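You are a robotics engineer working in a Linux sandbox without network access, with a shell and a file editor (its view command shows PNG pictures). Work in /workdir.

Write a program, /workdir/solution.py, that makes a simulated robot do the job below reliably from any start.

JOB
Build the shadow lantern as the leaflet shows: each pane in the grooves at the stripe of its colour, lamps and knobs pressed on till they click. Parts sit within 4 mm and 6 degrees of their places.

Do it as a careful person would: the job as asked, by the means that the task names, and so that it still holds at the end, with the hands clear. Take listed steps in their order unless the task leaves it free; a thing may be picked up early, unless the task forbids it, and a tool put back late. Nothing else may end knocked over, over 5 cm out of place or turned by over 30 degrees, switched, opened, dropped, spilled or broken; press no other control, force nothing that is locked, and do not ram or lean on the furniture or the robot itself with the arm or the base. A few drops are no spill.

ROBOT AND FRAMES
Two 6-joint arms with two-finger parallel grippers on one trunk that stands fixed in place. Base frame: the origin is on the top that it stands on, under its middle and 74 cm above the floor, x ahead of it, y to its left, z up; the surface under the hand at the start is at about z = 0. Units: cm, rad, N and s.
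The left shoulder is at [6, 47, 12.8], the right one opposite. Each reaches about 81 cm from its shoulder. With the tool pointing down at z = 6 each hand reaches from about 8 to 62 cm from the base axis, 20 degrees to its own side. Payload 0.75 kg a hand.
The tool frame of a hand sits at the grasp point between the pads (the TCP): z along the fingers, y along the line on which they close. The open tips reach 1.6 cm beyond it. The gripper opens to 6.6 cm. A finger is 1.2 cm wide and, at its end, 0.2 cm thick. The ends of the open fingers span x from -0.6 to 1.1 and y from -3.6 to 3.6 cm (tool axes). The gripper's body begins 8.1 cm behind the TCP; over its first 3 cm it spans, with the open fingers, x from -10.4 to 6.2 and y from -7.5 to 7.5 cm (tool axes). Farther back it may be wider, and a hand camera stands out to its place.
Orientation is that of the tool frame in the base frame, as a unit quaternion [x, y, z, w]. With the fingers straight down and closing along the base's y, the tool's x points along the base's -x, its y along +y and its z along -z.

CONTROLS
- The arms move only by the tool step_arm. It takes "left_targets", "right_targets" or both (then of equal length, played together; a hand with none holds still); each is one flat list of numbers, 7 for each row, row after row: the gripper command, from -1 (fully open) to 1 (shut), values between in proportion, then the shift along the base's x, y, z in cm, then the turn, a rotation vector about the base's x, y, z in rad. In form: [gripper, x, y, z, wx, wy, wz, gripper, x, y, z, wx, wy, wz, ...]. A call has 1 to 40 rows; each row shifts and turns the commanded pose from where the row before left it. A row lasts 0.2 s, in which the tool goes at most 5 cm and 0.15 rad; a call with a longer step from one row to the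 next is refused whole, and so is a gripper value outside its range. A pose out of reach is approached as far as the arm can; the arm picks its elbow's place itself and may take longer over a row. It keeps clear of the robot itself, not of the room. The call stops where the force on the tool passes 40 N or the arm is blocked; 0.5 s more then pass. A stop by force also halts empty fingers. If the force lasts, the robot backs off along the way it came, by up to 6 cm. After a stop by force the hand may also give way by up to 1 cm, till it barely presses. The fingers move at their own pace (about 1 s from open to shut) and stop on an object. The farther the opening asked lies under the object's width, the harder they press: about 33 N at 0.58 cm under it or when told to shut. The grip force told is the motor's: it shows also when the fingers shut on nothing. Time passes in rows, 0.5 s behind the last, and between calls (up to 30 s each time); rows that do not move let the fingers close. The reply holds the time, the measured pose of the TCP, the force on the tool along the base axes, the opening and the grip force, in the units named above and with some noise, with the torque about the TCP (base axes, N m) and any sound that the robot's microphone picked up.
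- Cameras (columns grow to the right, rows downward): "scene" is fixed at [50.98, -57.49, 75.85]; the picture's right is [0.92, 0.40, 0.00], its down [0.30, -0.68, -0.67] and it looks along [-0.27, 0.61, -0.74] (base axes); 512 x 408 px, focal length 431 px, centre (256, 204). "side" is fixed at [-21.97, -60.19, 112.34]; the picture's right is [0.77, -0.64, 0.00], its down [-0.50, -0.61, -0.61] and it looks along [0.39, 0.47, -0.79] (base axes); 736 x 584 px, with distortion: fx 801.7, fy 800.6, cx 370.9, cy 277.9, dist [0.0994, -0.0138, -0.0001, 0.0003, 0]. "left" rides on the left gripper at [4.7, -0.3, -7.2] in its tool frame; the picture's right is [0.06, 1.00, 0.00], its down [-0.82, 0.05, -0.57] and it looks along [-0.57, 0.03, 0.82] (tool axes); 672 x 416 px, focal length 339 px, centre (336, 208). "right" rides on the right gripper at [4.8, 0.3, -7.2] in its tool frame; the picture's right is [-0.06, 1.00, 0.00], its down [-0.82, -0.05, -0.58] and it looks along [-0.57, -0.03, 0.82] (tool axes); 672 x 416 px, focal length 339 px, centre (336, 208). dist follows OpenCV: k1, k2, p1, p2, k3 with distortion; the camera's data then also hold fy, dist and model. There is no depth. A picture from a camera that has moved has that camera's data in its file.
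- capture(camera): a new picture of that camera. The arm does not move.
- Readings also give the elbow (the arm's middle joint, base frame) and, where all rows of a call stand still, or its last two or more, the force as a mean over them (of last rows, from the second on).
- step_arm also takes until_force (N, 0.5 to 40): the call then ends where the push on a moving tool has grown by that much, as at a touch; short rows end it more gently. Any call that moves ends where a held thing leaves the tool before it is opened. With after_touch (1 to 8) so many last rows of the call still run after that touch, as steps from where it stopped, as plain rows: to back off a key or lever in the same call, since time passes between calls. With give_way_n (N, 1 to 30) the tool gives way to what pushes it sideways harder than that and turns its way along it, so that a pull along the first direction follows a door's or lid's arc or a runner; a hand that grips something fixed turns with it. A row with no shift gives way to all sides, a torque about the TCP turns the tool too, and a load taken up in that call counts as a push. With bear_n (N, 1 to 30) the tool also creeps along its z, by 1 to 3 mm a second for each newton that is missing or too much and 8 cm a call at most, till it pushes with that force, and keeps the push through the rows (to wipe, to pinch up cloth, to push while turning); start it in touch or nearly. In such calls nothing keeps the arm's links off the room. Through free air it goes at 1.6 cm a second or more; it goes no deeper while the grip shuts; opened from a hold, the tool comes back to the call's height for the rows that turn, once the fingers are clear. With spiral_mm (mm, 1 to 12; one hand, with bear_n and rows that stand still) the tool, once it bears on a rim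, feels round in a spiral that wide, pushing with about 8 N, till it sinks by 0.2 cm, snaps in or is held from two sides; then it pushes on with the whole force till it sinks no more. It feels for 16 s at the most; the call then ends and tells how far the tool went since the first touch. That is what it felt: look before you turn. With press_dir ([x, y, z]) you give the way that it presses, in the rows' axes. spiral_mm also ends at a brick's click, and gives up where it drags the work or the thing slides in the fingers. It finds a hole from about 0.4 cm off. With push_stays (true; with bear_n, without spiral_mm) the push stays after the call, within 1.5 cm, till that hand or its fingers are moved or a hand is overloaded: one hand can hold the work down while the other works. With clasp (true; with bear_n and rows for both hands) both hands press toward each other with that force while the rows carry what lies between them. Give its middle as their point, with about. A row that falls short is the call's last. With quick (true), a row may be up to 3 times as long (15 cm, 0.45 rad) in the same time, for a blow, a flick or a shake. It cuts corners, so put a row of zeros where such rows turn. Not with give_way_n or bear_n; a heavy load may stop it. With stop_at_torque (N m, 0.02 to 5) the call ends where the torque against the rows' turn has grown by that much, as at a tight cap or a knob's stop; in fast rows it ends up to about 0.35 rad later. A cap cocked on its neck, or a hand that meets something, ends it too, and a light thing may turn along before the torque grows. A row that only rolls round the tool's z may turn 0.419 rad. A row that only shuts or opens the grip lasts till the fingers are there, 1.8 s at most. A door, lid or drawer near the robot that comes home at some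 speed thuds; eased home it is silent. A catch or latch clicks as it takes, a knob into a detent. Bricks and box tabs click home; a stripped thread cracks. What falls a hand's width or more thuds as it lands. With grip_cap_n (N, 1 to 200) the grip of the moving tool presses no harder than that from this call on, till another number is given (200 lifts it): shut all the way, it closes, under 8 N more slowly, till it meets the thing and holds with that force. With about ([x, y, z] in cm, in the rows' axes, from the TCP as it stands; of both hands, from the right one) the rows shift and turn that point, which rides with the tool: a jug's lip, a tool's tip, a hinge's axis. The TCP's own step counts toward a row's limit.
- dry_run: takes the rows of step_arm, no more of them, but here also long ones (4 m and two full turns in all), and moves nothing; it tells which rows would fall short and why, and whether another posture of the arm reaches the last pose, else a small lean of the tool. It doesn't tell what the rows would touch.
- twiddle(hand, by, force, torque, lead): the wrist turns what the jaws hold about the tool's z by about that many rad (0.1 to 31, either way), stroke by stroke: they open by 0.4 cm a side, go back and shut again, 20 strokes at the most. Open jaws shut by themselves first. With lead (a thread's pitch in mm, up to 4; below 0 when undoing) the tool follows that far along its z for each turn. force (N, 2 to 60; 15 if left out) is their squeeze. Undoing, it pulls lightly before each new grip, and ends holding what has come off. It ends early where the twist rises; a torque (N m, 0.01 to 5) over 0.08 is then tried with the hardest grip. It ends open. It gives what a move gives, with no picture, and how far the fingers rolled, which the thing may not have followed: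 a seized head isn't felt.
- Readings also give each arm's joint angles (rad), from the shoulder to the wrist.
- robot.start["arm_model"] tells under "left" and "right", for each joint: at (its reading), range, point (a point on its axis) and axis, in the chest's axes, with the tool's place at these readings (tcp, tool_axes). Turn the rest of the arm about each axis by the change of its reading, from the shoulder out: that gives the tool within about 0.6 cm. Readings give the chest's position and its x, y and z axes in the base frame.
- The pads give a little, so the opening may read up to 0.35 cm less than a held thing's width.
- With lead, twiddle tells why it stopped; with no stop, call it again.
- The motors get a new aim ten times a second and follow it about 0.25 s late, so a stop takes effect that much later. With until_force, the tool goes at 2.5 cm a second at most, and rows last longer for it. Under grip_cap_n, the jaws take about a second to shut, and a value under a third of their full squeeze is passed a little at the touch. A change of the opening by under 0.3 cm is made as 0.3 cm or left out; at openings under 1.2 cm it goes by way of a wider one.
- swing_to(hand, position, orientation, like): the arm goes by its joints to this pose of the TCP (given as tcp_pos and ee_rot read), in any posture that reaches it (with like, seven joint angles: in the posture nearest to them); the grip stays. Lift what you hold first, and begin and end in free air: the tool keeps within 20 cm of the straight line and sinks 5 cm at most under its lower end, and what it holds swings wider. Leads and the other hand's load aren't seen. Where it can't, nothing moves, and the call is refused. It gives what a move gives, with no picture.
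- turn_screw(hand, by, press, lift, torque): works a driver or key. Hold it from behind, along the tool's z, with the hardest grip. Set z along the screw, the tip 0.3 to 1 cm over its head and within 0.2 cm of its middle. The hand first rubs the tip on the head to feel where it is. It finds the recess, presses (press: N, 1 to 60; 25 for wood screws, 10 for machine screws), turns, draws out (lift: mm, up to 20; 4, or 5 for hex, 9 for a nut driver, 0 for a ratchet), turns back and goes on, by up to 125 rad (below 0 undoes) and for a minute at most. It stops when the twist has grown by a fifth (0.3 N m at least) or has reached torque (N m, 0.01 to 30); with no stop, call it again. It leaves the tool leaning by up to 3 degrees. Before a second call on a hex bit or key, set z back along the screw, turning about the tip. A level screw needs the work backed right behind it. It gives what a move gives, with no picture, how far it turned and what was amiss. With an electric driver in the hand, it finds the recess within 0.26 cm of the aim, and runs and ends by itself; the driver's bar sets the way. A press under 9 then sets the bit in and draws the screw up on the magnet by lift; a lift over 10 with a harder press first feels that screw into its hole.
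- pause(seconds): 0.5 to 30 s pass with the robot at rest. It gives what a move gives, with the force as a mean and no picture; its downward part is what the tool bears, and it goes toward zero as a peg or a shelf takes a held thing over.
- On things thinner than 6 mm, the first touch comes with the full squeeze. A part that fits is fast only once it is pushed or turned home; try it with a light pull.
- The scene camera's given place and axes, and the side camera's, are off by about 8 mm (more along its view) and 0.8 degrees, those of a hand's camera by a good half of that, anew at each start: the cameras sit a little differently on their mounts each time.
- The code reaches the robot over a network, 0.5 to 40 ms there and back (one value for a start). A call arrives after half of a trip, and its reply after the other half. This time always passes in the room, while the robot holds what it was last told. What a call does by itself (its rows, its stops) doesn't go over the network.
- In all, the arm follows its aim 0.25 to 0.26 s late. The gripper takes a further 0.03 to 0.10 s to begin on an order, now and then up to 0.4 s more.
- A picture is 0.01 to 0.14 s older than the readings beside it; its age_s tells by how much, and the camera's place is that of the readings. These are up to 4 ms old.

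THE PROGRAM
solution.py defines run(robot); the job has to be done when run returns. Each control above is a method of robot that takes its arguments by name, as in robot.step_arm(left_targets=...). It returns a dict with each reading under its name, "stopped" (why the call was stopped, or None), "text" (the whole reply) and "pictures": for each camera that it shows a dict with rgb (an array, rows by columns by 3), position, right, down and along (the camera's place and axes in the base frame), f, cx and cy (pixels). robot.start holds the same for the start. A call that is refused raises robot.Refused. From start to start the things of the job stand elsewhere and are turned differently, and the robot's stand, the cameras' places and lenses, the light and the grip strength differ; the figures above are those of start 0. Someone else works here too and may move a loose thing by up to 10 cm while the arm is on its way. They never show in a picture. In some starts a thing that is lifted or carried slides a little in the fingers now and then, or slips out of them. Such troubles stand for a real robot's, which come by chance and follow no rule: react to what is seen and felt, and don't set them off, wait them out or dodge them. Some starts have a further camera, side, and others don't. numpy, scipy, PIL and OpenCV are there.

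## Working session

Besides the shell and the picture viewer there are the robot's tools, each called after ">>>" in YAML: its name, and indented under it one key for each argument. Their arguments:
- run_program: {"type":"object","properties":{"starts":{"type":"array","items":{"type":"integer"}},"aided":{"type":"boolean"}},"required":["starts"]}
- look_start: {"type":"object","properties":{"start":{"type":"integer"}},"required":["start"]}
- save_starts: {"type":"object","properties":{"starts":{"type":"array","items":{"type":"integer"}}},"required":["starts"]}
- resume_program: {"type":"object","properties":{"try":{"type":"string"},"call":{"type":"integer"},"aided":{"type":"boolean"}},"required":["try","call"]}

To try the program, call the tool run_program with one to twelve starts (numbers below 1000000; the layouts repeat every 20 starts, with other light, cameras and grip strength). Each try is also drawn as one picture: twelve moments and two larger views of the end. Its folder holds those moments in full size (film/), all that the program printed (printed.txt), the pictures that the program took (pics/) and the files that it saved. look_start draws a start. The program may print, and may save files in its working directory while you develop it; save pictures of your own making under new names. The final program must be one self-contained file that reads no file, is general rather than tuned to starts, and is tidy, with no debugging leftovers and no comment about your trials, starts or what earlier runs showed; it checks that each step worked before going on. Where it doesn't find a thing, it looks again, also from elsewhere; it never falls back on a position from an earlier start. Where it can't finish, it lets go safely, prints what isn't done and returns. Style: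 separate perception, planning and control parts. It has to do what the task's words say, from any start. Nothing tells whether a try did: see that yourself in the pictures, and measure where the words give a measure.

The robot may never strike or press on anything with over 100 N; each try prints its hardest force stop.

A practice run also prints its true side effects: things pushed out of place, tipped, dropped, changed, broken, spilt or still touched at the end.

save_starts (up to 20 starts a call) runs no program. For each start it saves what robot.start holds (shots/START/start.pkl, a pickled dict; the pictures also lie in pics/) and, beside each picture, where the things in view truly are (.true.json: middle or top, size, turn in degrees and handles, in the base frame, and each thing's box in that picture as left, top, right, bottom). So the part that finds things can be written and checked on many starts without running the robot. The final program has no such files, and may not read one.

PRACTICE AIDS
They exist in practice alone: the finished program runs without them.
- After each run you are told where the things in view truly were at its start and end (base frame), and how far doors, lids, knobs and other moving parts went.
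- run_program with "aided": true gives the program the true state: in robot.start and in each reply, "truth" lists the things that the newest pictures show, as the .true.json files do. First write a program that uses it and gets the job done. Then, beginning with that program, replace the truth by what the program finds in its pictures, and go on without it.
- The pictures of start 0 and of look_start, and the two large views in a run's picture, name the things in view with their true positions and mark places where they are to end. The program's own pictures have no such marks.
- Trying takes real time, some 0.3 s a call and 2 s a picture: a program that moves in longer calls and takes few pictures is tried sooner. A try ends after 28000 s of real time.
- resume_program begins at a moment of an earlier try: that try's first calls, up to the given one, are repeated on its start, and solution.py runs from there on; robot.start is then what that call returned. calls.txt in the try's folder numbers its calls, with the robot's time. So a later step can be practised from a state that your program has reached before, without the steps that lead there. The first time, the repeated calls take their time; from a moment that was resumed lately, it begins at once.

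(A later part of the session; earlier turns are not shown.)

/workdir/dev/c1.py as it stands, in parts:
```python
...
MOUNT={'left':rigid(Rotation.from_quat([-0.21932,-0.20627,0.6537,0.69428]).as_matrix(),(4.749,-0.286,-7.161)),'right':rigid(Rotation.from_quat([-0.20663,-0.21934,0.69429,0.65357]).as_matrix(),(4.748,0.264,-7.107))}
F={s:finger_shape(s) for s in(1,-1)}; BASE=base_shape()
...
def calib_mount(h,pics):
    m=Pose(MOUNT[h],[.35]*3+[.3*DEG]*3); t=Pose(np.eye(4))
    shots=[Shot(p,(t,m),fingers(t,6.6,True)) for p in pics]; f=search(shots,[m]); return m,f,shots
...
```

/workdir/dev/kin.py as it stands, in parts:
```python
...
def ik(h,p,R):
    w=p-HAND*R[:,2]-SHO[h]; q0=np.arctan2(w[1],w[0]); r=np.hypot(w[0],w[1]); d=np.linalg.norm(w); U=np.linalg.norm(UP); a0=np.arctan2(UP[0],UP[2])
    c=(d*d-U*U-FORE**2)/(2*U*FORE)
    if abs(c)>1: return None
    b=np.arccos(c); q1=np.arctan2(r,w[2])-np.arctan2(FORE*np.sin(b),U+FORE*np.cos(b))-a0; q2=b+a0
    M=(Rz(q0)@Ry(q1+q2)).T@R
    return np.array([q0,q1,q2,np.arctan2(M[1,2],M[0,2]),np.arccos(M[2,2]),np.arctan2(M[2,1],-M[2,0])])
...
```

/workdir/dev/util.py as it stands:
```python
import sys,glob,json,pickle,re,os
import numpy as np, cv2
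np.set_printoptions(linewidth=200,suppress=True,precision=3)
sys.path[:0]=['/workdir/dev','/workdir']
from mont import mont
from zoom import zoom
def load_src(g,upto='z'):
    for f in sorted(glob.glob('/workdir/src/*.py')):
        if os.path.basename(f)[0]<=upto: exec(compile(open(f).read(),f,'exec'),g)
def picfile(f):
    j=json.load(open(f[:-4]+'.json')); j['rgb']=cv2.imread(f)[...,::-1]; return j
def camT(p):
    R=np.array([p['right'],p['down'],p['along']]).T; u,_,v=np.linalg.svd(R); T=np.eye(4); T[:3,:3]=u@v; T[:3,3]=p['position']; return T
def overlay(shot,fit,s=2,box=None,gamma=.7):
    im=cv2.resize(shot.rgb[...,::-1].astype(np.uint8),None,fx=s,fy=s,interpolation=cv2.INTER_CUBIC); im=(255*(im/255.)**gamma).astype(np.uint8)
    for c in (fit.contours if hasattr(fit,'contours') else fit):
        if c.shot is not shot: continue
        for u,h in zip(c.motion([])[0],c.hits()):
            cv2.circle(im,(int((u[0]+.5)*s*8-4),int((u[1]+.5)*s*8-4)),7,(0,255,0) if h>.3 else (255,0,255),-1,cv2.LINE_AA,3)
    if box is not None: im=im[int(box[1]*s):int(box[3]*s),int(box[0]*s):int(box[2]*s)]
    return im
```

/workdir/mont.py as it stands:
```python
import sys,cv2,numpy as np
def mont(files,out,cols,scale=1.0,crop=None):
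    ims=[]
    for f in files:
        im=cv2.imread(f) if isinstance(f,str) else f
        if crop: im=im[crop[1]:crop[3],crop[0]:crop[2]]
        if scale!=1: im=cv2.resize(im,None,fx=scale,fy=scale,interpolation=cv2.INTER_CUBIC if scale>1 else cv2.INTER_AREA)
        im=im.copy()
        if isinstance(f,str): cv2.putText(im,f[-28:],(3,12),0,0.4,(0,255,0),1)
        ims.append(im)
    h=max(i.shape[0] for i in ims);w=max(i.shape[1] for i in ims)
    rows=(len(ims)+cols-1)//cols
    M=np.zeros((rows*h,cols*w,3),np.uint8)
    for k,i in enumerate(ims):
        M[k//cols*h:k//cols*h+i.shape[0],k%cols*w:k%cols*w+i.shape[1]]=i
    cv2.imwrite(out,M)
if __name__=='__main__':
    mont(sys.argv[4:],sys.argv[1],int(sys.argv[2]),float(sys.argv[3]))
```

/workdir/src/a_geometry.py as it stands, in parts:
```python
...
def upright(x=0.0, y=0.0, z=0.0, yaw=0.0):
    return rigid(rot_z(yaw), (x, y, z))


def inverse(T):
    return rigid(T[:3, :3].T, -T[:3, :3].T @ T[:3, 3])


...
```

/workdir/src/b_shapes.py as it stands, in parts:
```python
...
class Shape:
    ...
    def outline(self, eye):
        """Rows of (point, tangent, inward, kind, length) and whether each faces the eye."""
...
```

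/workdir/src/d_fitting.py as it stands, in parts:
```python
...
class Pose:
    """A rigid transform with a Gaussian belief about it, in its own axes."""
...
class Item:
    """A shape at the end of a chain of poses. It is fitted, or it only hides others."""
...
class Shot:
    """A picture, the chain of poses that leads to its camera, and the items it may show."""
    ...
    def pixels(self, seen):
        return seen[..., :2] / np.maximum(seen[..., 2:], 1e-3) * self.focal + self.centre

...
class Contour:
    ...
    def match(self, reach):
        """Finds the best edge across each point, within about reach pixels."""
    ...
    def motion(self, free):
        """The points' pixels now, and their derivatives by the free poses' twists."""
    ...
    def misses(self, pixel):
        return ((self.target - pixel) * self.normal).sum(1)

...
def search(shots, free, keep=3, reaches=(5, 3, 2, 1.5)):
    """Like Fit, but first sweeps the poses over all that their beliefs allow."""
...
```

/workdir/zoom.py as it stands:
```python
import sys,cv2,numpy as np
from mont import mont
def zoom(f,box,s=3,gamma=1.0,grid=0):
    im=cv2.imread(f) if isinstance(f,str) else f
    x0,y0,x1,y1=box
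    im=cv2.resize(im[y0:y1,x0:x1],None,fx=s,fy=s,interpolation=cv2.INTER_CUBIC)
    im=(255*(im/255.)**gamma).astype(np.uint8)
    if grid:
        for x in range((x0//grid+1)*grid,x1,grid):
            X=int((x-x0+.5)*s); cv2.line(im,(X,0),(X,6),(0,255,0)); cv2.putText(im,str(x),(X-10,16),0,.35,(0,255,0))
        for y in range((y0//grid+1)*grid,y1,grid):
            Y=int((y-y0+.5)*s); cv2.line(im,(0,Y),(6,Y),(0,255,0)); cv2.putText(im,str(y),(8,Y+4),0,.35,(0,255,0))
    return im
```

```bash
cd /workdir; cat >> dev/util.py <<'E'
def refine(g,shots,free,builders,D,names,reaches=(4,3,2,2,1.5),sig=1.0,quiet=False):
    """builders: {key: fn(D)->shape}; items carry .key"""
    free=list(free); D0=dict(D)
    for reach in reaches:
        S={k:b(D) for k,b in builders.items()}
        for s in shots:
            for it in s.items:
                if getattr(it,'key',None) in S: it.shape=S[it.key]
        cs=g['contours_of'](shots); P=[]
        for n in names:
            E=dict(D); E[n]+=1e-5; P.append({k:b(E) for k,b in builders.items()})
        nf=6*len(free); H=np.zeros((nf+len(names),)*2); H[:nf,:nf]=g['block_diagonal']([np.linalg.inv(p.cov) for p in free]); H[nf:,nf:]=np.eye(len(names))/sig**2
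        b=-H@np.r_[np.ravel([g['twist_between'](p.mean,p.T) for p in free]),[D[n]-D0[n] for n in names]]; ms=[]
        for c in cs:
            c.match(reach); px,der=c.motion(free); J=np.zeros((len(c),len(H))); J[:,:nf]=np.einsum('nj,njk->nk',c.normal,der)
            key=getattr(c.item,'key',None)
            if key in S:
                T=g['inverse'](c.shot.T)@c.item.T; eye=g['inverse'](T)[:3,3]; r0=S[key].outline(eye)[0]
                for k in range(len(names)):
                    r=P[k][key].outline(eye)[0]
                    if r.shape==r0.shape: J[:,nf+k]=((c.shot.pixels(g['apply'](T,r[c.index,:3]))-px)*c.normal).sum(1)/1e-5
                    else: print('count changed',names[k])
            m=c.misses(px); w=c.quality/(1+(m/max(reach/2,.6))**2)**1.5; H+=J.T@(w[:,None]*J); b+=J.T@(w*m); ms.append(m[c.quality>.3])
        x=np.linalg.solve(H,b)
        for p,t in zip(free,x[:nf].reshape(-1,6)): p.T=g['nudged'](p.T,t)
        for n,v in zip(names,x[nf:]): D[n]+=v
    sd=np.sqrt(np.diag(np.linalg.inv(H)))[nf:]
    if not quiet: print('med',np.median(abs(np.concatenate(ms))).round(3),' '.join(f'{n}={D[n]:.3f}({s:.3f})' for n,s in zip(names,sd)))
    return cs
E
cat > dev/c2.py <<'E'
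from c1 import *
def keyed(k,*a,**kw): it=Item(*a,**kw); it.key=k; return it
def shot_for(p,h,m,gap=6.6):
    Tr=camT(p)@inverse(MOUNT[h]); wr=Pose(Tr@upright(z=-20),[.5]*3+[2.2*DEG]*3); w=Pose(upright(z=20))
    return Shot(p,(wr,w,m),[Item(F[s],(wr,w,Pose(upright(y=s*gap/2))),False,.12) for s in(1,-1)]),wr
if __name__=='__main__':
  for run,b,names in (('005_start4',(19.1,-6.3,-92),'005_right 007_right 009_right 011_right 014_right 016_right 018_right 020_right 095_left 097_left 099_left'),('004_start16',(22.3,-.4,-18),'015_right 017_right 019_right 021_right')):
    base=Pose(upright(b[0],b[1],0,b[2]*DEG)); shots=[];free=[]
    M={h:calib_mount(h,[picfile(f) for f in sorted(glob.glob(f'runs/{run}/pics/*{h}.png'))[:3]])[0] for h in('left','right')}
    for n in names.split():
        h=n[4:]; s,wr=shot_for(picfile(f'runs/{run}/pics/{n}.png'),h,M[h]); s.items.append(keyed('b',BASE,(base,))); search([s],[wr]); shots.append(s); free.append(wr)
    E=dict(D); cs=refine(globals(),shots,free,{'b':base_shape},E,'h s0 s1 sl c w px bz br hr'.split())
  mont([overlay(s,cs,2,(100,0,560,260)) for s in shots[:2]],'v/a.png',2)
E
time python3 dev/c2.py
cat > dev/c3.py <<'E'
from util import *; load_src(globals())
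import kin
out=pickle.load(open('dev/c1.pkl','rb'))
for (run,h),Dd in out.items():
    if run!='006_start7': continue
    pq=None
    for tag,Tr,Tt,cov,sh,cmd in Dd:
        q=kin.ik(h,Tr[:3,3],Tr[:3,:3]); qt=kin.ik(h,Tt[:3,3],Tt[:3,:3]); dq=q-pq if pq is not None else q*0; pq=q
        print(h,tag[2:7].ljust(5),(1000*(qt-q)).round().astype(int),''.join('+' if x>.002 else '-' if x<-.002 else '.' for x in dq),np.degrees(q).round(),(Tt[:3,3]-Tr[:3,3]).round(2), np.degrees(np.sqrt(np.diag(cov))[3:]).round(2))
E
python3 dev/c3.py
```

```text
med 0.123 h=2.221(0.008) s0=5.601(0.003) s1=6.763(0.003) sl=3.649(0.004) c=4.927(0.003) w=0.921(0.002) px=1.758(0.008) bz=2.584(0.018) br=0.741(0.006) hr=0.600(0.006)
med 0.115 h=2.262(0.031) s0=5.623(0.004) s1=6.770(0.005) sl=3.647(0.005) c=4.927(0.004) w=0.933(0.003) px=1.776(0.008) bz=2.633(0.037) br=0.716(0.008) hr=0.628(0.007)
right       [-8  4 11 22 14 40] ...... [ 71.  22.  64.  -4. 100.  27.] [-0.23 -0.39 -0.48] [0.18 0.2  0.06]
right       [-13  12 -12  28  31  39] --++-- [ 48.   9.  89.  14.  88. -33.] [-0.14 -0.1   0.09] [0.18 0.12 0.08]
right       [-17  16 -12  32  32  31] --++-. [ 48.   6.  97.  21.  74. -33.] [-0.01 -0.1  -0.07] [0.15 0.11 0.06]
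right       [-9 11 -3 24 23 39] ++--++ [63.  9. 81.  5. 94. 12.] [-0.24 -0.19 -0.26] [0.15 0.24 0.09]
right       [-8 16 -7 22 30 41] ++---- [ 73.  11.  79. -14.  92. -26.] [-0.21 -0.31 -0.52] [0.22 0.18 0.09]
right       [-22  14 -10  33  32  27] --++-- [ 48. -20. 127.  24.  51. -28.] [-0.01 -0.07 -0.07] [0.12 0.12 0.07]
right       [-12  17 -13  27  32  36] ++--++ [ 59. -10. 104.   9.  72.   7.] [-0.16 -0.08 -0.2 ] [0.14 0.18 0.07]
right       [-7  6  3 22 16 38] ++-+++ [60.  9. 80. 14. 92. 37.] [-0.27 -0.18 -0.2 ] [0.18 0.23 0.1 ]
right       [-4 10  1 19 17 44] +-+--+ [63. -3. 99. 12. 76. 38.] [-0.31 -0.13 -0.36] [0.16 0.19 0.09]
right       [-5 10  3 20 24 43] ++--++ [ 85.   5.  85. -11.  85.  77.] [-0.21 -0.44 -0.63] [0.22 0.13 0.08]
right       [-13  18 -17  30  34  34] -+-++- [ 54.  11.  75.  11.  97. -14.] [-0.12 -0.1  -0.08] [0.24 0.21 0.08]
right       [-9  9  3 24 22 39] ++---+ [70. 17. 71. -6. 94. -3.] [-0.22 -0.37 -0.48] [0.17 0.21 0.06]
right       [-7 13 -8 21 24 38] --++++ [61. 14. 73.  9. 96. 21.] [-0.21 -0.12 -0.21] [0.17 0.26 0.08]
right       [-13  15 -13  28  32  36] --++-- [ 51.  -7. 100.  13.  81. -18.] [-0.21 -0.04 -0.01] [0.19 0.18 0.08]
right       [-10   8   2  22  19  38] ++--++ [64. 12. 84.  9. 84. 42.] [-0.18 -0.29 -0.29] [0.16 0.15 0.07]
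right       [-9  8  6 22 20 39] ++--++ [80. 14. 81. -7. 85. 74.] [-0.12 -0.49 -0.57] [0.19 0.11 0.07]
right       [-14  11  -6  24  34  35] --+--- [ 72. -25. 128.  -7.  50.  15.] [-0.04 -0.45 -0.45] [0.12 0.12 0.07]
right       [-8  1 16 21  9 38] -+-+++ [69. 24. 65. -1. 98. 35.] [-0.2  -0.45 -0.47] [0.17 0.16 0.06]
right       [ -1  19 -11  16  38  50] +-+--+ [ 85. -16. 113.  -9.  67.  61.] [-0.26 -0.32 -0.48] [0.17 0.15 0.1 ]
right       [-16  14 -14  29  35  33] --+++- [ 51. -18. 114.  10.  70. -33.] [-0.19 -0.09 -0.02] [0.18 0.14 0.08]
right       [-18  18 -16  32  38  28] ++---+ [ 54.  -4. 102.   8.  69. -28.] [-0.07 -0.18 -0.19] [0.18 0.13 0.06]
right small [-18  21 -20  32  40  30] .+-.+. [ 54.  -4. 102.   8.  69. -28.] [-0.02 -0.1  -0.18] [0.18 0.13 0.06]
right small [-16  19 -18  30  37  32] -+-..- [ 54.  -4. 102.   8.  70. -28.] [-0.06 -0.1  -0.18] [0.18 0.13 0.06]
right small [-16  19 -17  31  37  31] -+-..- [ 54.  -3. 101.   8.  70. -28.] [-0.08 -0.11 -0.19] [0.18 0.13 0.06]
right small [-18  21 -19  32  39  29] -.-..- [ 54.  -3. 101.   8.  70. -28.] [-0.02 -0.11 -0.19] [0.18 0.12 0.06]
right small [-16  18 -16  30  35  32] -+-..- [ 53.  -3. 101.   8.  70. -29.] [-0.06 -0.12 -0.2 ] [0.18 0.13 0.06]
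right small [-17  19 -17  31  36  30] -+-..- [ 53.  -3. 101.   9.  70. -29.] [-0.05 -0.13 -0.21] [0.17 0.12 0.06]
right small [-17  18 -16  31  36  31] ...... [ 53.  -3. 101.   9.  70. -29.] [-0.05 -0.13 -0.2 ] [0.18 0.12 0.06]
right small [-17  20 -19  31  38  31] +....+ [ 53.  -3. 101.   9.  70. -29.] [-0.05 -0.1  -0.18] [0.18 0.12 0.06]
right small [-18  20 -17  32  37  29] +....+ [ 54.  -3. 101.   9.  70. -28.] [-0.03 -0.13 -0.22] [0.18 0.13 0.06]
right small [-17  18 -16  31  36  31] +....+ [ 54.  -3. 101.   9.  70. -28.] [-0.07 -0.14 -0.2 ] [0.17 0.12 0.06]
right small [-18  19 -17  32  37  30] +.+..+ [ 54.  -3. 101.   8.  70. -28.] [-0.03 -0.13 -0.2 ] [0.17 0.12 0.06]
right small [-18  21 -19  32  39  29] +-...+ [ 54.  -3. 101.   8.  70. -28.] [-0.   -0.12 -0.21] [0.17 0.13 0.06]
right small [-18  22 -21  32  41  30] +-+.-+ [ 55.  -3. 101.   8.  70. -27.] [-0.01 -0.09 -0.17] [0.17 0.13 0.06]
right small [-17  19 -18  30  38  32] +-+..+ [ 55.  -3. 102.   8.  70. -27.] [-0.04 -0.12 -0.18] [0.17 0.13 0.06]
right small [-17  21 -19  31  40  30] +-+.-+ [ 55.  -4. 102.   8.  69. -27.] [-0.04 -0.12 -0.21] [0.17 0.13 0.06]
right small [-17  20 -18  31  38  30] +-+..+ [ 56.  -4. 102.   8.  69. -27.] [-0.04 -0.12 -0.18] [0.17 0.13 0.06]
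left       [-33  15 -26  75 -16 -15] ...... [-80.  35.  51.  13.  92. -80.] [-0.14 -0.98  0.37] [0.15 0.1  0.05]
left       [-29   2   3  68 -31 -12] +-+-++ [-56.  24.  58. -12. 100.  25.] [ 0.24 -0.46 -0.4 ] [0.18 0.12 0.06]
left       [-27   7 -11  65 -24 -11] -+-+-- [-75.  31.  52.   9.  99.   4.] [ 0.11 -0.77  0.23] [0.17 0.16 0.06]
left       [-28   7  -8  66 -24 -10] +-+--+ [-62.  19.  69.  -6.  89.  18.] [ 0.31 -0.54 -0.14] [0.18 0.11 0.05]
left       [-29   7  -8  67 -26 -14] -+--+- [-65.  30.  53.  -9. 104. -16.] [ 0.15 -0.64 -0.3 ] [0.16 0.19 0.07]
left       [-30   3   0  69 -33 -10] --++-- [-67.  18.  73.  -6.  80. -23.] [ 0.17 -0.61 -0.1 ] [0.14 0.17 0.06]
left       [-29   8 -13  68 -24 -11] --+++- [-82.  15.  74.  12.  88. -24.] [ 0.13 -0.93  0.41] [0.12 0.17 0.07]
left       [-27  10 -17  63 -20 -13] ++--++ [-70.  41.  39.   1. 109.  -7.] [ 0.06 -0.71 -0.04] [0.16 0.17 0.06]
left       [-29  -1   9  67 -38 -11] +-+--+ [-61.  36.  50. -10.  95.  13.] [ 0.05 -0.56 -0.4 ] [0.17 0.12 0.05]
left       [-36  -3   7  75 -33 -15] +-+--+ [-44.   4. 101. -26.  72.  46.] [ 0.   -0.05 -0.61] [0.14 0.09 0.07]
left       [-28   5  -4  65 -28 -14] -+-++- [-61.  37.  41. -11. 110.  -1.] [ 0.1  -0.63 -0.41] [0.19 0.16 0.07]
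left       [-30   2   1  68 -32 -12] +-+--- [-60.  25.  59. -15.  98. -15.] [ 0.15 -0.53 -0.47] [0.17 0.17 0.06]
left       [-38   1   1  76 -29 -18] +-++-+ [-57. -12. 117. -11.  52.  36.] [ 0.05 -0.4  -0.02] [0.15 0.09 0.07]
left       [-30  12 -22  69 -16  -9] -+-++- [-84.  14.  81.  12.  76. -63.] [-0.05 -1.05  0.55] [0.12 0.13 0.06]
left       [-33   6  -6  74 -29 -16] +-+--+ [-79.  10.  85.   9.  73. -45.] [-0.01 -0.88  0.34] [0.11 0.15 0.06]
left       [-31  -1   7  73 -33 -10] ++--++ [-48.  26.  63. -24.  91.  53.] [ 0.05 -0.34 -0.73] [0.12 0.11 0.06]
left       [-29  12 -20  69 -20  -9] --++-- [-83.   8.  84.  11.  74. -63.] [ 0.05 -1.01  0.56] [0.13 0.14 0.06]
left       [-31   4  -6  71 -28 -14] ++-+++ [-80.  17.  74.  12.  83. -27.] [ 0.03 -0.87  0.4 ] [0.12 0.16 0.06]
left       [-31   4  -4  70 -28 -12] +-+--+ [-62.   9.  85. -12.  76. -13.] [ 0.21 -0.49 -0.21] [0.13 0.14 0.05]
left       [-25  12 -22  63 -16  -8] -+-+++ [-76.  24.  56.  13. 104.  16.] [ 0.26 -0.8   0.37] [0.22 0.16 0.09]
left       [-31   3  -2  73 -27 -14] +-+--+ [-62.  11.  85.  -5.  71.  19.] [ 0.19 -0.53 -0.02] [0.16 0.09 0.05]
real	0m3.679s
user	0m4.182s
sys	0m0.435s
```

```bash
cd /workdir && ls -la . src dev runs v | head -120 && wc -l src/*.py dev/*.py
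```

```text
.:
total 52
drwxr-xr-x  9 agent agent 4096 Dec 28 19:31 .
drwxr-xr-x 22 root  root  4096 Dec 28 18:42 ..
drwxr-xr-x  2 agent agent 4096 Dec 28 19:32 dev
-rw-r--r--  1 agent agent  824 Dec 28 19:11 mont.py
drwxr-xr-x  2 agent agent 4096 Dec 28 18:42 pics
drwxr-xr-x  9 agent agent 4096 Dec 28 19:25 runs
drwxr-xr-x 22 agent agent 4096 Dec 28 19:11 shots
-rw-r--r--  1 agent agent 3705 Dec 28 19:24 solution.py
drwxr-xr-x  2 agent agent 4096 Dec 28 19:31 src
drwxr-xr-x  3 agent agent 4096 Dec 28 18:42 start0
-rw-r--r--  1 agent agent  643 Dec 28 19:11 summ.py
drwxr-xr-x  2 agent agent 4096 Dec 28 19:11 v
-rw-r--r--  1 agent agent  644 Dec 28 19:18 zoom.py

dev:
total 212
drwxr-xr-x 2 agent agent   4096 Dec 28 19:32 .
drwxr-xr-x 9 agent agent   4096 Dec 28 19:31 ..
-rw-r--r-- 1 agent agent    796 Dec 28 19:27 a1.py
-rw-r--r-- 1 agent agent   1000 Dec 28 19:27 a2.py
-rw-r--r-- 1 agent agent 146467 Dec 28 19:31 c1.pkl
-rw-r--r-- 1 agent agent   1914 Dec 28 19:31 c1.py
-rw-r--r-- 1 agent agent   1133 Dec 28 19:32 c2.py
-rw-r--r-- 1 agent agent    552 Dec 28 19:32 c3.py
-rw-r--r-- 1 agent agent   1197 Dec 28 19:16 e1.py
-rw-r--r-- 1 agent agent   2057 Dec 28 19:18 e2.py
-rw-r--r-- 1 agent agent   1215 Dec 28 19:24 e3.py
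-rw-r--r-- 1 agent agent   1576 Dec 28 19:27 kin.py
-rw-r--r-- 1 agent agent   1819 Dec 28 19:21 m_base.py
-rw-r--r-- 1 agent agent   3147 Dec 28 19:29 m_finger.py
-rw-r--r-- 1 agent agent   6240 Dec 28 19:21 meas.py
-rw-r--r-- 1 agent agent   3051 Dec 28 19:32 util.py
-rw-r--r-- 1 agent agent   2490 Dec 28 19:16 xlib.py

runs:
total 36
drwxr-xr-x 9 agent agent 4096 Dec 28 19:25 .
drwxr-xr-x 9 agent agent 4096 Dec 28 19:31 ..
drwxr-xr-x 3 agent agent 4096 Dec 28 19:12 002_start16
drwxr-xr-x 4 agent agent 4096 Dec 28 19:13 003_start0
drwxr-xr-x 4 agent agent 4096 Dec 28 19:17 004_start16
drwxr-xr-x 4 agent agent 4096 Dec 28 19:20 005_start4
drwxr-xr-x 4 agent agent 4096 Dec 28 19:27 006_start11
drwxr-xr-x 4 agent agent 4096 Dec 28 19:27 006_start2
drwxr-xr-x 4 agent agent 4096 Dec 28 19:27 006_start7

src:
total 40
drwxr-xr-x 2 agent agent  4096 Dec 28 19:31 .
drwxr-xr-x 9 agent agent  4096 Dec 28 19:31 ..
-rw-r--r-- 1 agent agent  1892 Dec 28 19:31 a_geometry.py
-rw-r--r-- 1 agent agent  6588 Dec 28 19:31 b_shapes.py
-rw-r--r-- 1 agent agent  1889 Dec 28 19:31 c_parts.py
-rw-r--r-- 1 agent agent 12504 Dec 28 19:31 d_fitting.py

v:
total 3612
drwxr-xr-x 2 agent agent    4096 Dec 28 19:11 .
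drwxr-xr-x 9 agent agent    4096 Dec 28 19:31 ..
-rw-r--r-- 1 agent agent  946854 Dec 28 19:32 a.png
-rw-r--r-- 1 agent agent 2737184 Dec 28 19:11 b.png
   86 src/a_geometry.py
  124 src/b_shapes.py
   38 src/c_parts.py
  271 src/d_fitting.py
   16 dev/a1.py
   21 dev/a2.py
   27 dev/c1.py
   13 dev/c2.py
    9 dev/c3.py
   30 dev/e1.py
   46 dev/e2.py
   25 dev/e3.py
   27 dev/kin.py
   26 dev/m_base.py
   60 dev/m_finger.py
  101 dev/meas.py
   50 dev/util.py
   49 dev/xlib.py
 1019 total
```

```bash
cd /workdir && cat src/a_geometry.py src/b_shapes.py src/c_parts.py
```

```text
import itertools

import cv2
import numpy as np
from scipy.optimize import least_squares
from scipy.spatial import ConvexHull
from scipy.spatial.transform import Rotation

# ======================================================================================
# Geometry: rigid transforms are 4 x 4 matrices; lengths are in cm, angles in rad
# ======================================================================================

DEG = np.pi / 180
UP = np.array([0.0, 0.0, 1.0])


def rot(vector):
    return cv2.Rodrigues(np.asarray(vector, float))[0]


def rot_z(angle):
    return rot([0, 0, angle])


def rot_y(angle):
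    return rot([0, angle, 0])


def rotvec(R):
    return Rotation.from_matrix(R).as_rotvec()


def rigid(R=None, p=(0, 0, 0)):
    T = np.eye(4)
    T[:3, :3] = np.eye(3) if R is None else R
    T[:3, 3] = p
    return T


def upright(x=0.0, y=0.0, z=0.0, yaw=0.0):
    return rigid(rot_z(yaw), (x, y, z))


def inverse(T):
    return rigid(T[:3, :3].T, -T[:3, :3].T @ T[:3, 3])


def apply(T, points):
    return np.asarray(points, float) @ T[:3, :3].T + T[:3, 3]


def nudged(T, twist):
    """T shifted and turned in its own axes."""
    return T @ rigid(rot(twist[3:]), twist[:3])


def twist_between(A, B):
    """The twist that takes A to B, in A's axes."""
    D = inverse(A) @ B
    return np.r_[D[:3, 3], rotvec(D[:3, :3])]


def shifted(T, shift):
    """T shifted in its parent's axes."""
    return rigid(None, shift) @ T


def yaw_of(T):
    return np.arctan2(T[1, 0] - T[0, 1], T[0, 0] + T[1, 1])


def lean_of(T):
    return np.arccos(np.clip(T[2, 2], -1, 1))


def wrapped(angle, period=2 * np.pi):
    return (angle + period / 2) % period - period / 2


def unit(v):
    v = np.asarray(v, float)
    return v / (np.linalg.norm(v, axis=-1, keepdims=True) + 1e-12)


def heading(azimuth):
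    return np.array([np.cos(azimuth), np.sin(azimuth), 0.0])


# ======================================================================================
# Perception 1: shapes, as sampled edges and convex solids
# ======================================================================================

# How the inner side of an edge differs from the outer one, as weights on log R, G, B.
ANY, BRIGHT, DARK, RED, YELLOW, TEAL = range(6)
CONTRASTS = np.array([[0, 0, 0], [1.4, 0.9, 0], [-1.4, -0.9, 0], [3, -3, 0], [1, 2, -3], [-3, 3, 0]], np.float32)
EDGE_STEP = 0.2


class Shape:
    """Edges that show in pictures, and convex solids that hide what lies behind them."""

    def __init__(self, glossy=False):
        self.glossy = glossy
        self.rows, self.cones, self.balls, self.solids = [], [], [], []
        self.corners = []

    def _edge(self, at, along, inward, face_a, face_b, kind, length):
        columns = [np.broadcast_to(np.asarray(c, float), np.shape(at)) for c in (at, along, inward, face_a, face_b)]
        self.rows.append(np.c_[np.hstack(columns), np.full(len(at), kind), np.full(len(at), length / len(at))])

    def line(self, a, b, face_a, face_b, kind, inward=None, step=EDGE_STEP):
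        """An edge between two faces, seen where it is an outline; with one face, a marking."""
        a, b = np.array(a, float), np.array(b, float)
        length = np.linalg.norm(b - a)
        count = max(2, round(length / step))
        trim = min(0.1 / length, 0.2)
        at = a + np.linspace(trim, 1 - trim, count)[:, None] * (b - a)
        inward = -np.add(face_a, face_b) if inward is None else inward
        self._edge(at, unit(b - a), inward, face_a, face_b, kind, length)

    def patch(self, corners, face, kind, step=EDGE_STEP):
        corners = np.array(corners, float)
        for a, b in zip(corners, np.roll(corners, -1, 0)):
            self.line(a, b, face, face, kind, corners.mean(0) - (a + b) / 2, step)

    def flat_patch(self, x, y, z, half_x, half_y, kind):
        self.patch([(x + i * half_x, y + j * half_y, z) for i, j in ((1, 1), (-1, 1), (-1, -1), (1, -1))], UP, kind)

    def ring(self, x, y, z, radius, face_a, face_b, kind):
        """A level circle; its faces are given as (outward, upward) normals."""
        count = int(np.clip(round(radius * 6) * 6, 18, 90))
        angle = np.arange(count) * 2 * np.pi / count
        out = np.c_[np.cos(angle), np.sin(angle), 0 * angle]
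        a, b = (face[0] * out + face[1] * UP for face in (face_a, face_b))
        inward = -out if np.allclose(face_a, face_b) else -(a + b)
        self._edge((x, y, z) + radius * out, np.cross(UP, out), inward, a, b, kind, 2 * np.pi * radius)

    def spot(self, x, y, z, radius, kind):
        self.ring(x, y, z, radius, (0, 1), (0, 1), kind)

    def solid(self, points):
        planes = ConvexHull(points).equations
        self.solids.append(planes[np.unique(planes.round(5), axis=0, return_index=True)[1]])
        self.corners.extend(points)

    def box(self, low, high, kind=None, opaque=True, step=EDGE_STEP):
        ends = np.array([low, high], float)
        if opaque:
            self.solid(list(itertools.product(*ends.T)))
        if kind is None:
            return
        for axis, i, j in itertools.product(range(3), (0, 1), (0, 1)):
            u, v = (axis + 1) % 3, (axis + 2) % 3
            a = ends[0].copy()
            a[u], a[v] = ends[i, u], ends[j, v]
            b = a.copy()
            b[axis] = ends[1, axis]
            self.line(a, b, np.eye(3)[u] * (2 * i - 1), np.eye(3)[v] * (2 * j - 1), kind, step=step)

    def turned(self, profile, kind, x=0.0, y=0.0, opaque=True):
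        """A convex body of revolution with flat ends; the profile lists (radius, z) upward."""
        profile = np.array(profile, float)
        slopes = np.diff(profile, axis=0)
        faces = [(0, -1), *unit(np.c_[slopes[:, 1], -slopes[:, 0]]), (0, 1)]
        if kind is not None:
            for (radius, z), below, above in zip(profile, faces, faces[1:]):
                self.ring(x, y, z, radius, below, above, kind)
            self.cones += [(x, y, a, b, face, kind) for a, b, face in zip(profile, profile[1:], faces[1:])]
        if opaque:
            around = [heading(k * np.pi / 6) for k in range(12)]
            self.solid([(x, y, z) + radius * way for radius, z in profile for way in around])

    def ball(self, z, radius, kind, lowest):
        self.balls.append((z * UP, radius, kind, lowest))

    def done(self):
        self.rows = np.vstack(self.rows) if self.rows else np.zeros((0, 17))
        self.corners = np.array(self.corners, float).reshape(-1, 3)
        return self

    def outline(self, eye):
        """Rows of (point, tangent, inward, kind, length) and whether each faces the eye."""
        rows = self.rows
        sight = unit(eye - rows[:, :3])
        a, b = (rows[:, 9:12] * sight).sum(1), (rows[:, 12:15] * sight).sum(1)
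        marking = (rows[:, 9:12] == rows[:, 12:15]).all(1)
        grazing = 0.2 if self.glossy else 0.03
        parts = [rows[:, [0, 1, 2, 3, 4, 5, 6, 7, 8, 15, 16]]]
        shown = [np.where(marking, a > 0.12, (np.minimum(a, b) < 0) & (np.maximum(a, b) > grazing))]
        for x, y, low, high, face, kind in self.cones:
            to_eye = eye - (x, y, low[1])
            cosine = (face[0] * low[0] - face[1] * to_eye[2]) / (face[0] * np.hypot(*to_eye[:2]) + 1e-9)
            length = np.linalg.norm(high - low)
            count = max(2, round(length / EDGE_STEP))
            radius, z = (low + ((np.arange(count) + 0.5) / count)[:, None] * (high - low)).T
            for side in (1, -1):
                out = heading(np.arctan2(to_eye[1], to_eye[0]) + side * np.arccos(np.clip(cosine, -1, 1)))
                at = (x, y, 0) + np.outer(radius, out) + np.outer(z, UP)
                rest = np.r_[unit(at[-1] - at[0]), -out, kind, length / count]
                parts.append(np.c_[at, np.tile(rest, (count, 1))])
                shown.append(np.full(count, abs(cosine) < 0.95))
        for centre, radius, kind, lowest in self.balls:
            sight, ratio = unit(eye - centre), radius / np.linalg.norm(eye - centre)
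            across = unit(np.cross(sight, (0.1, 0.2, 1)))
            angle = np.arange(36)[:, None] * np.pi / 18
            out = np.cos(angle) * across + np.sin(angle) * np.cross(sight, across)
            at = centre + radius * (ratio * sight + np.sqrt(max(1 - ratio ** 2, 0)) * out)
            parts.append(np.c_[at, np.cross(sight, out), -out, np.tile((kind, radius * np.pi / 18), (36, 1))])
            shown.append(at[:, 2] > lowest)
        return np.vstack(parts), np.concatenate(shown)


# ======================================================================================
# Perception 2: the kit and the gripper
# ======================================================================================

D = dict(h=2.2, s0=5.55, s1=6.7, sl=3.6, c=4.87, w=0.92, px=1.75, bz=2.6, br=0.72, pz=3.8, pr=0.25, pt=0.2, hr=0.6,
         )


def base_shape(D=D):
    shape = Shape(glossy=True)
    h = D["h"]
    shape.box((-7, -7, 0), (7, 7, h), DARK, step=0.3)
    for s in (1, -1):
        shape.flat_patch(s * (D["s0"] + D["s1"]) / 2, 0, h, (D["s1"] - D["s0"]) / 2, D["sl"], YELLOW)
        shape.flat_patch(0, s * (D["s0"] + D["s1"]) / 2, h, D["sl"], (D["s1"] - D["s0"]) / 2, RED)
        for t in (1, -1):
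            shape.flat_patch(s * D["c"], t * D["c"], h, D["w"], D["w"], DARK)
        shape.turned([(D["br"], h), (D["br"], D["bz"])], BRIGHT, s * D["px"])
        shape.turned([(D["pr"], D["bz"]), (D["pr"], D["pz"])], None, s * D["px"])
    shape.spot(0, 0, h, D["hr"], DARK)
    return shape.done()


def finger_shape(side):
    """A finger in the tool's frame, with its tip's inner face at y = 0."""
    shape = Shape()
    flip = np.array([1, side, 1])
    near, far = np.array([0.75, 0, 1.7]) * flip, np.array([-0.23, 0, 1.7]) * flip
    facing = unit((1, 0, -1.5))
    shape.line(near, far, facing, facing, DARK, -UP + side * np.array([0, 1, 0]), 0.1)
    shape.line(far, (-1.96, 0.476, -2.9) * flip, facing, facing, DARK, (0, side, 0))
    shape.line((0.75, 0.181, 1.7) * flip, (1.274, 1.31, -0.9) * flip, facing, facing, DARK, (0, -side, -1))
    shape.solid(np.array([(0.75, 0, 1.7), (-0.23, 0, 1.7), (0.75, 0.18, 1.7), (-0.23, 0.18, 1.7),
                          (1.95, 0.6, -4.2), (1.95, 2.8, -4.2), (-2.45, 0.6, -4.2), (-2.45, 2.8, -4.2)]) * flip)
    shape.box(*np.sort(np.array([(-2.5, 0.7, -8.0), (2.3, 4.0, -3.7)]) * flip, 0))
    return shape.done()
```

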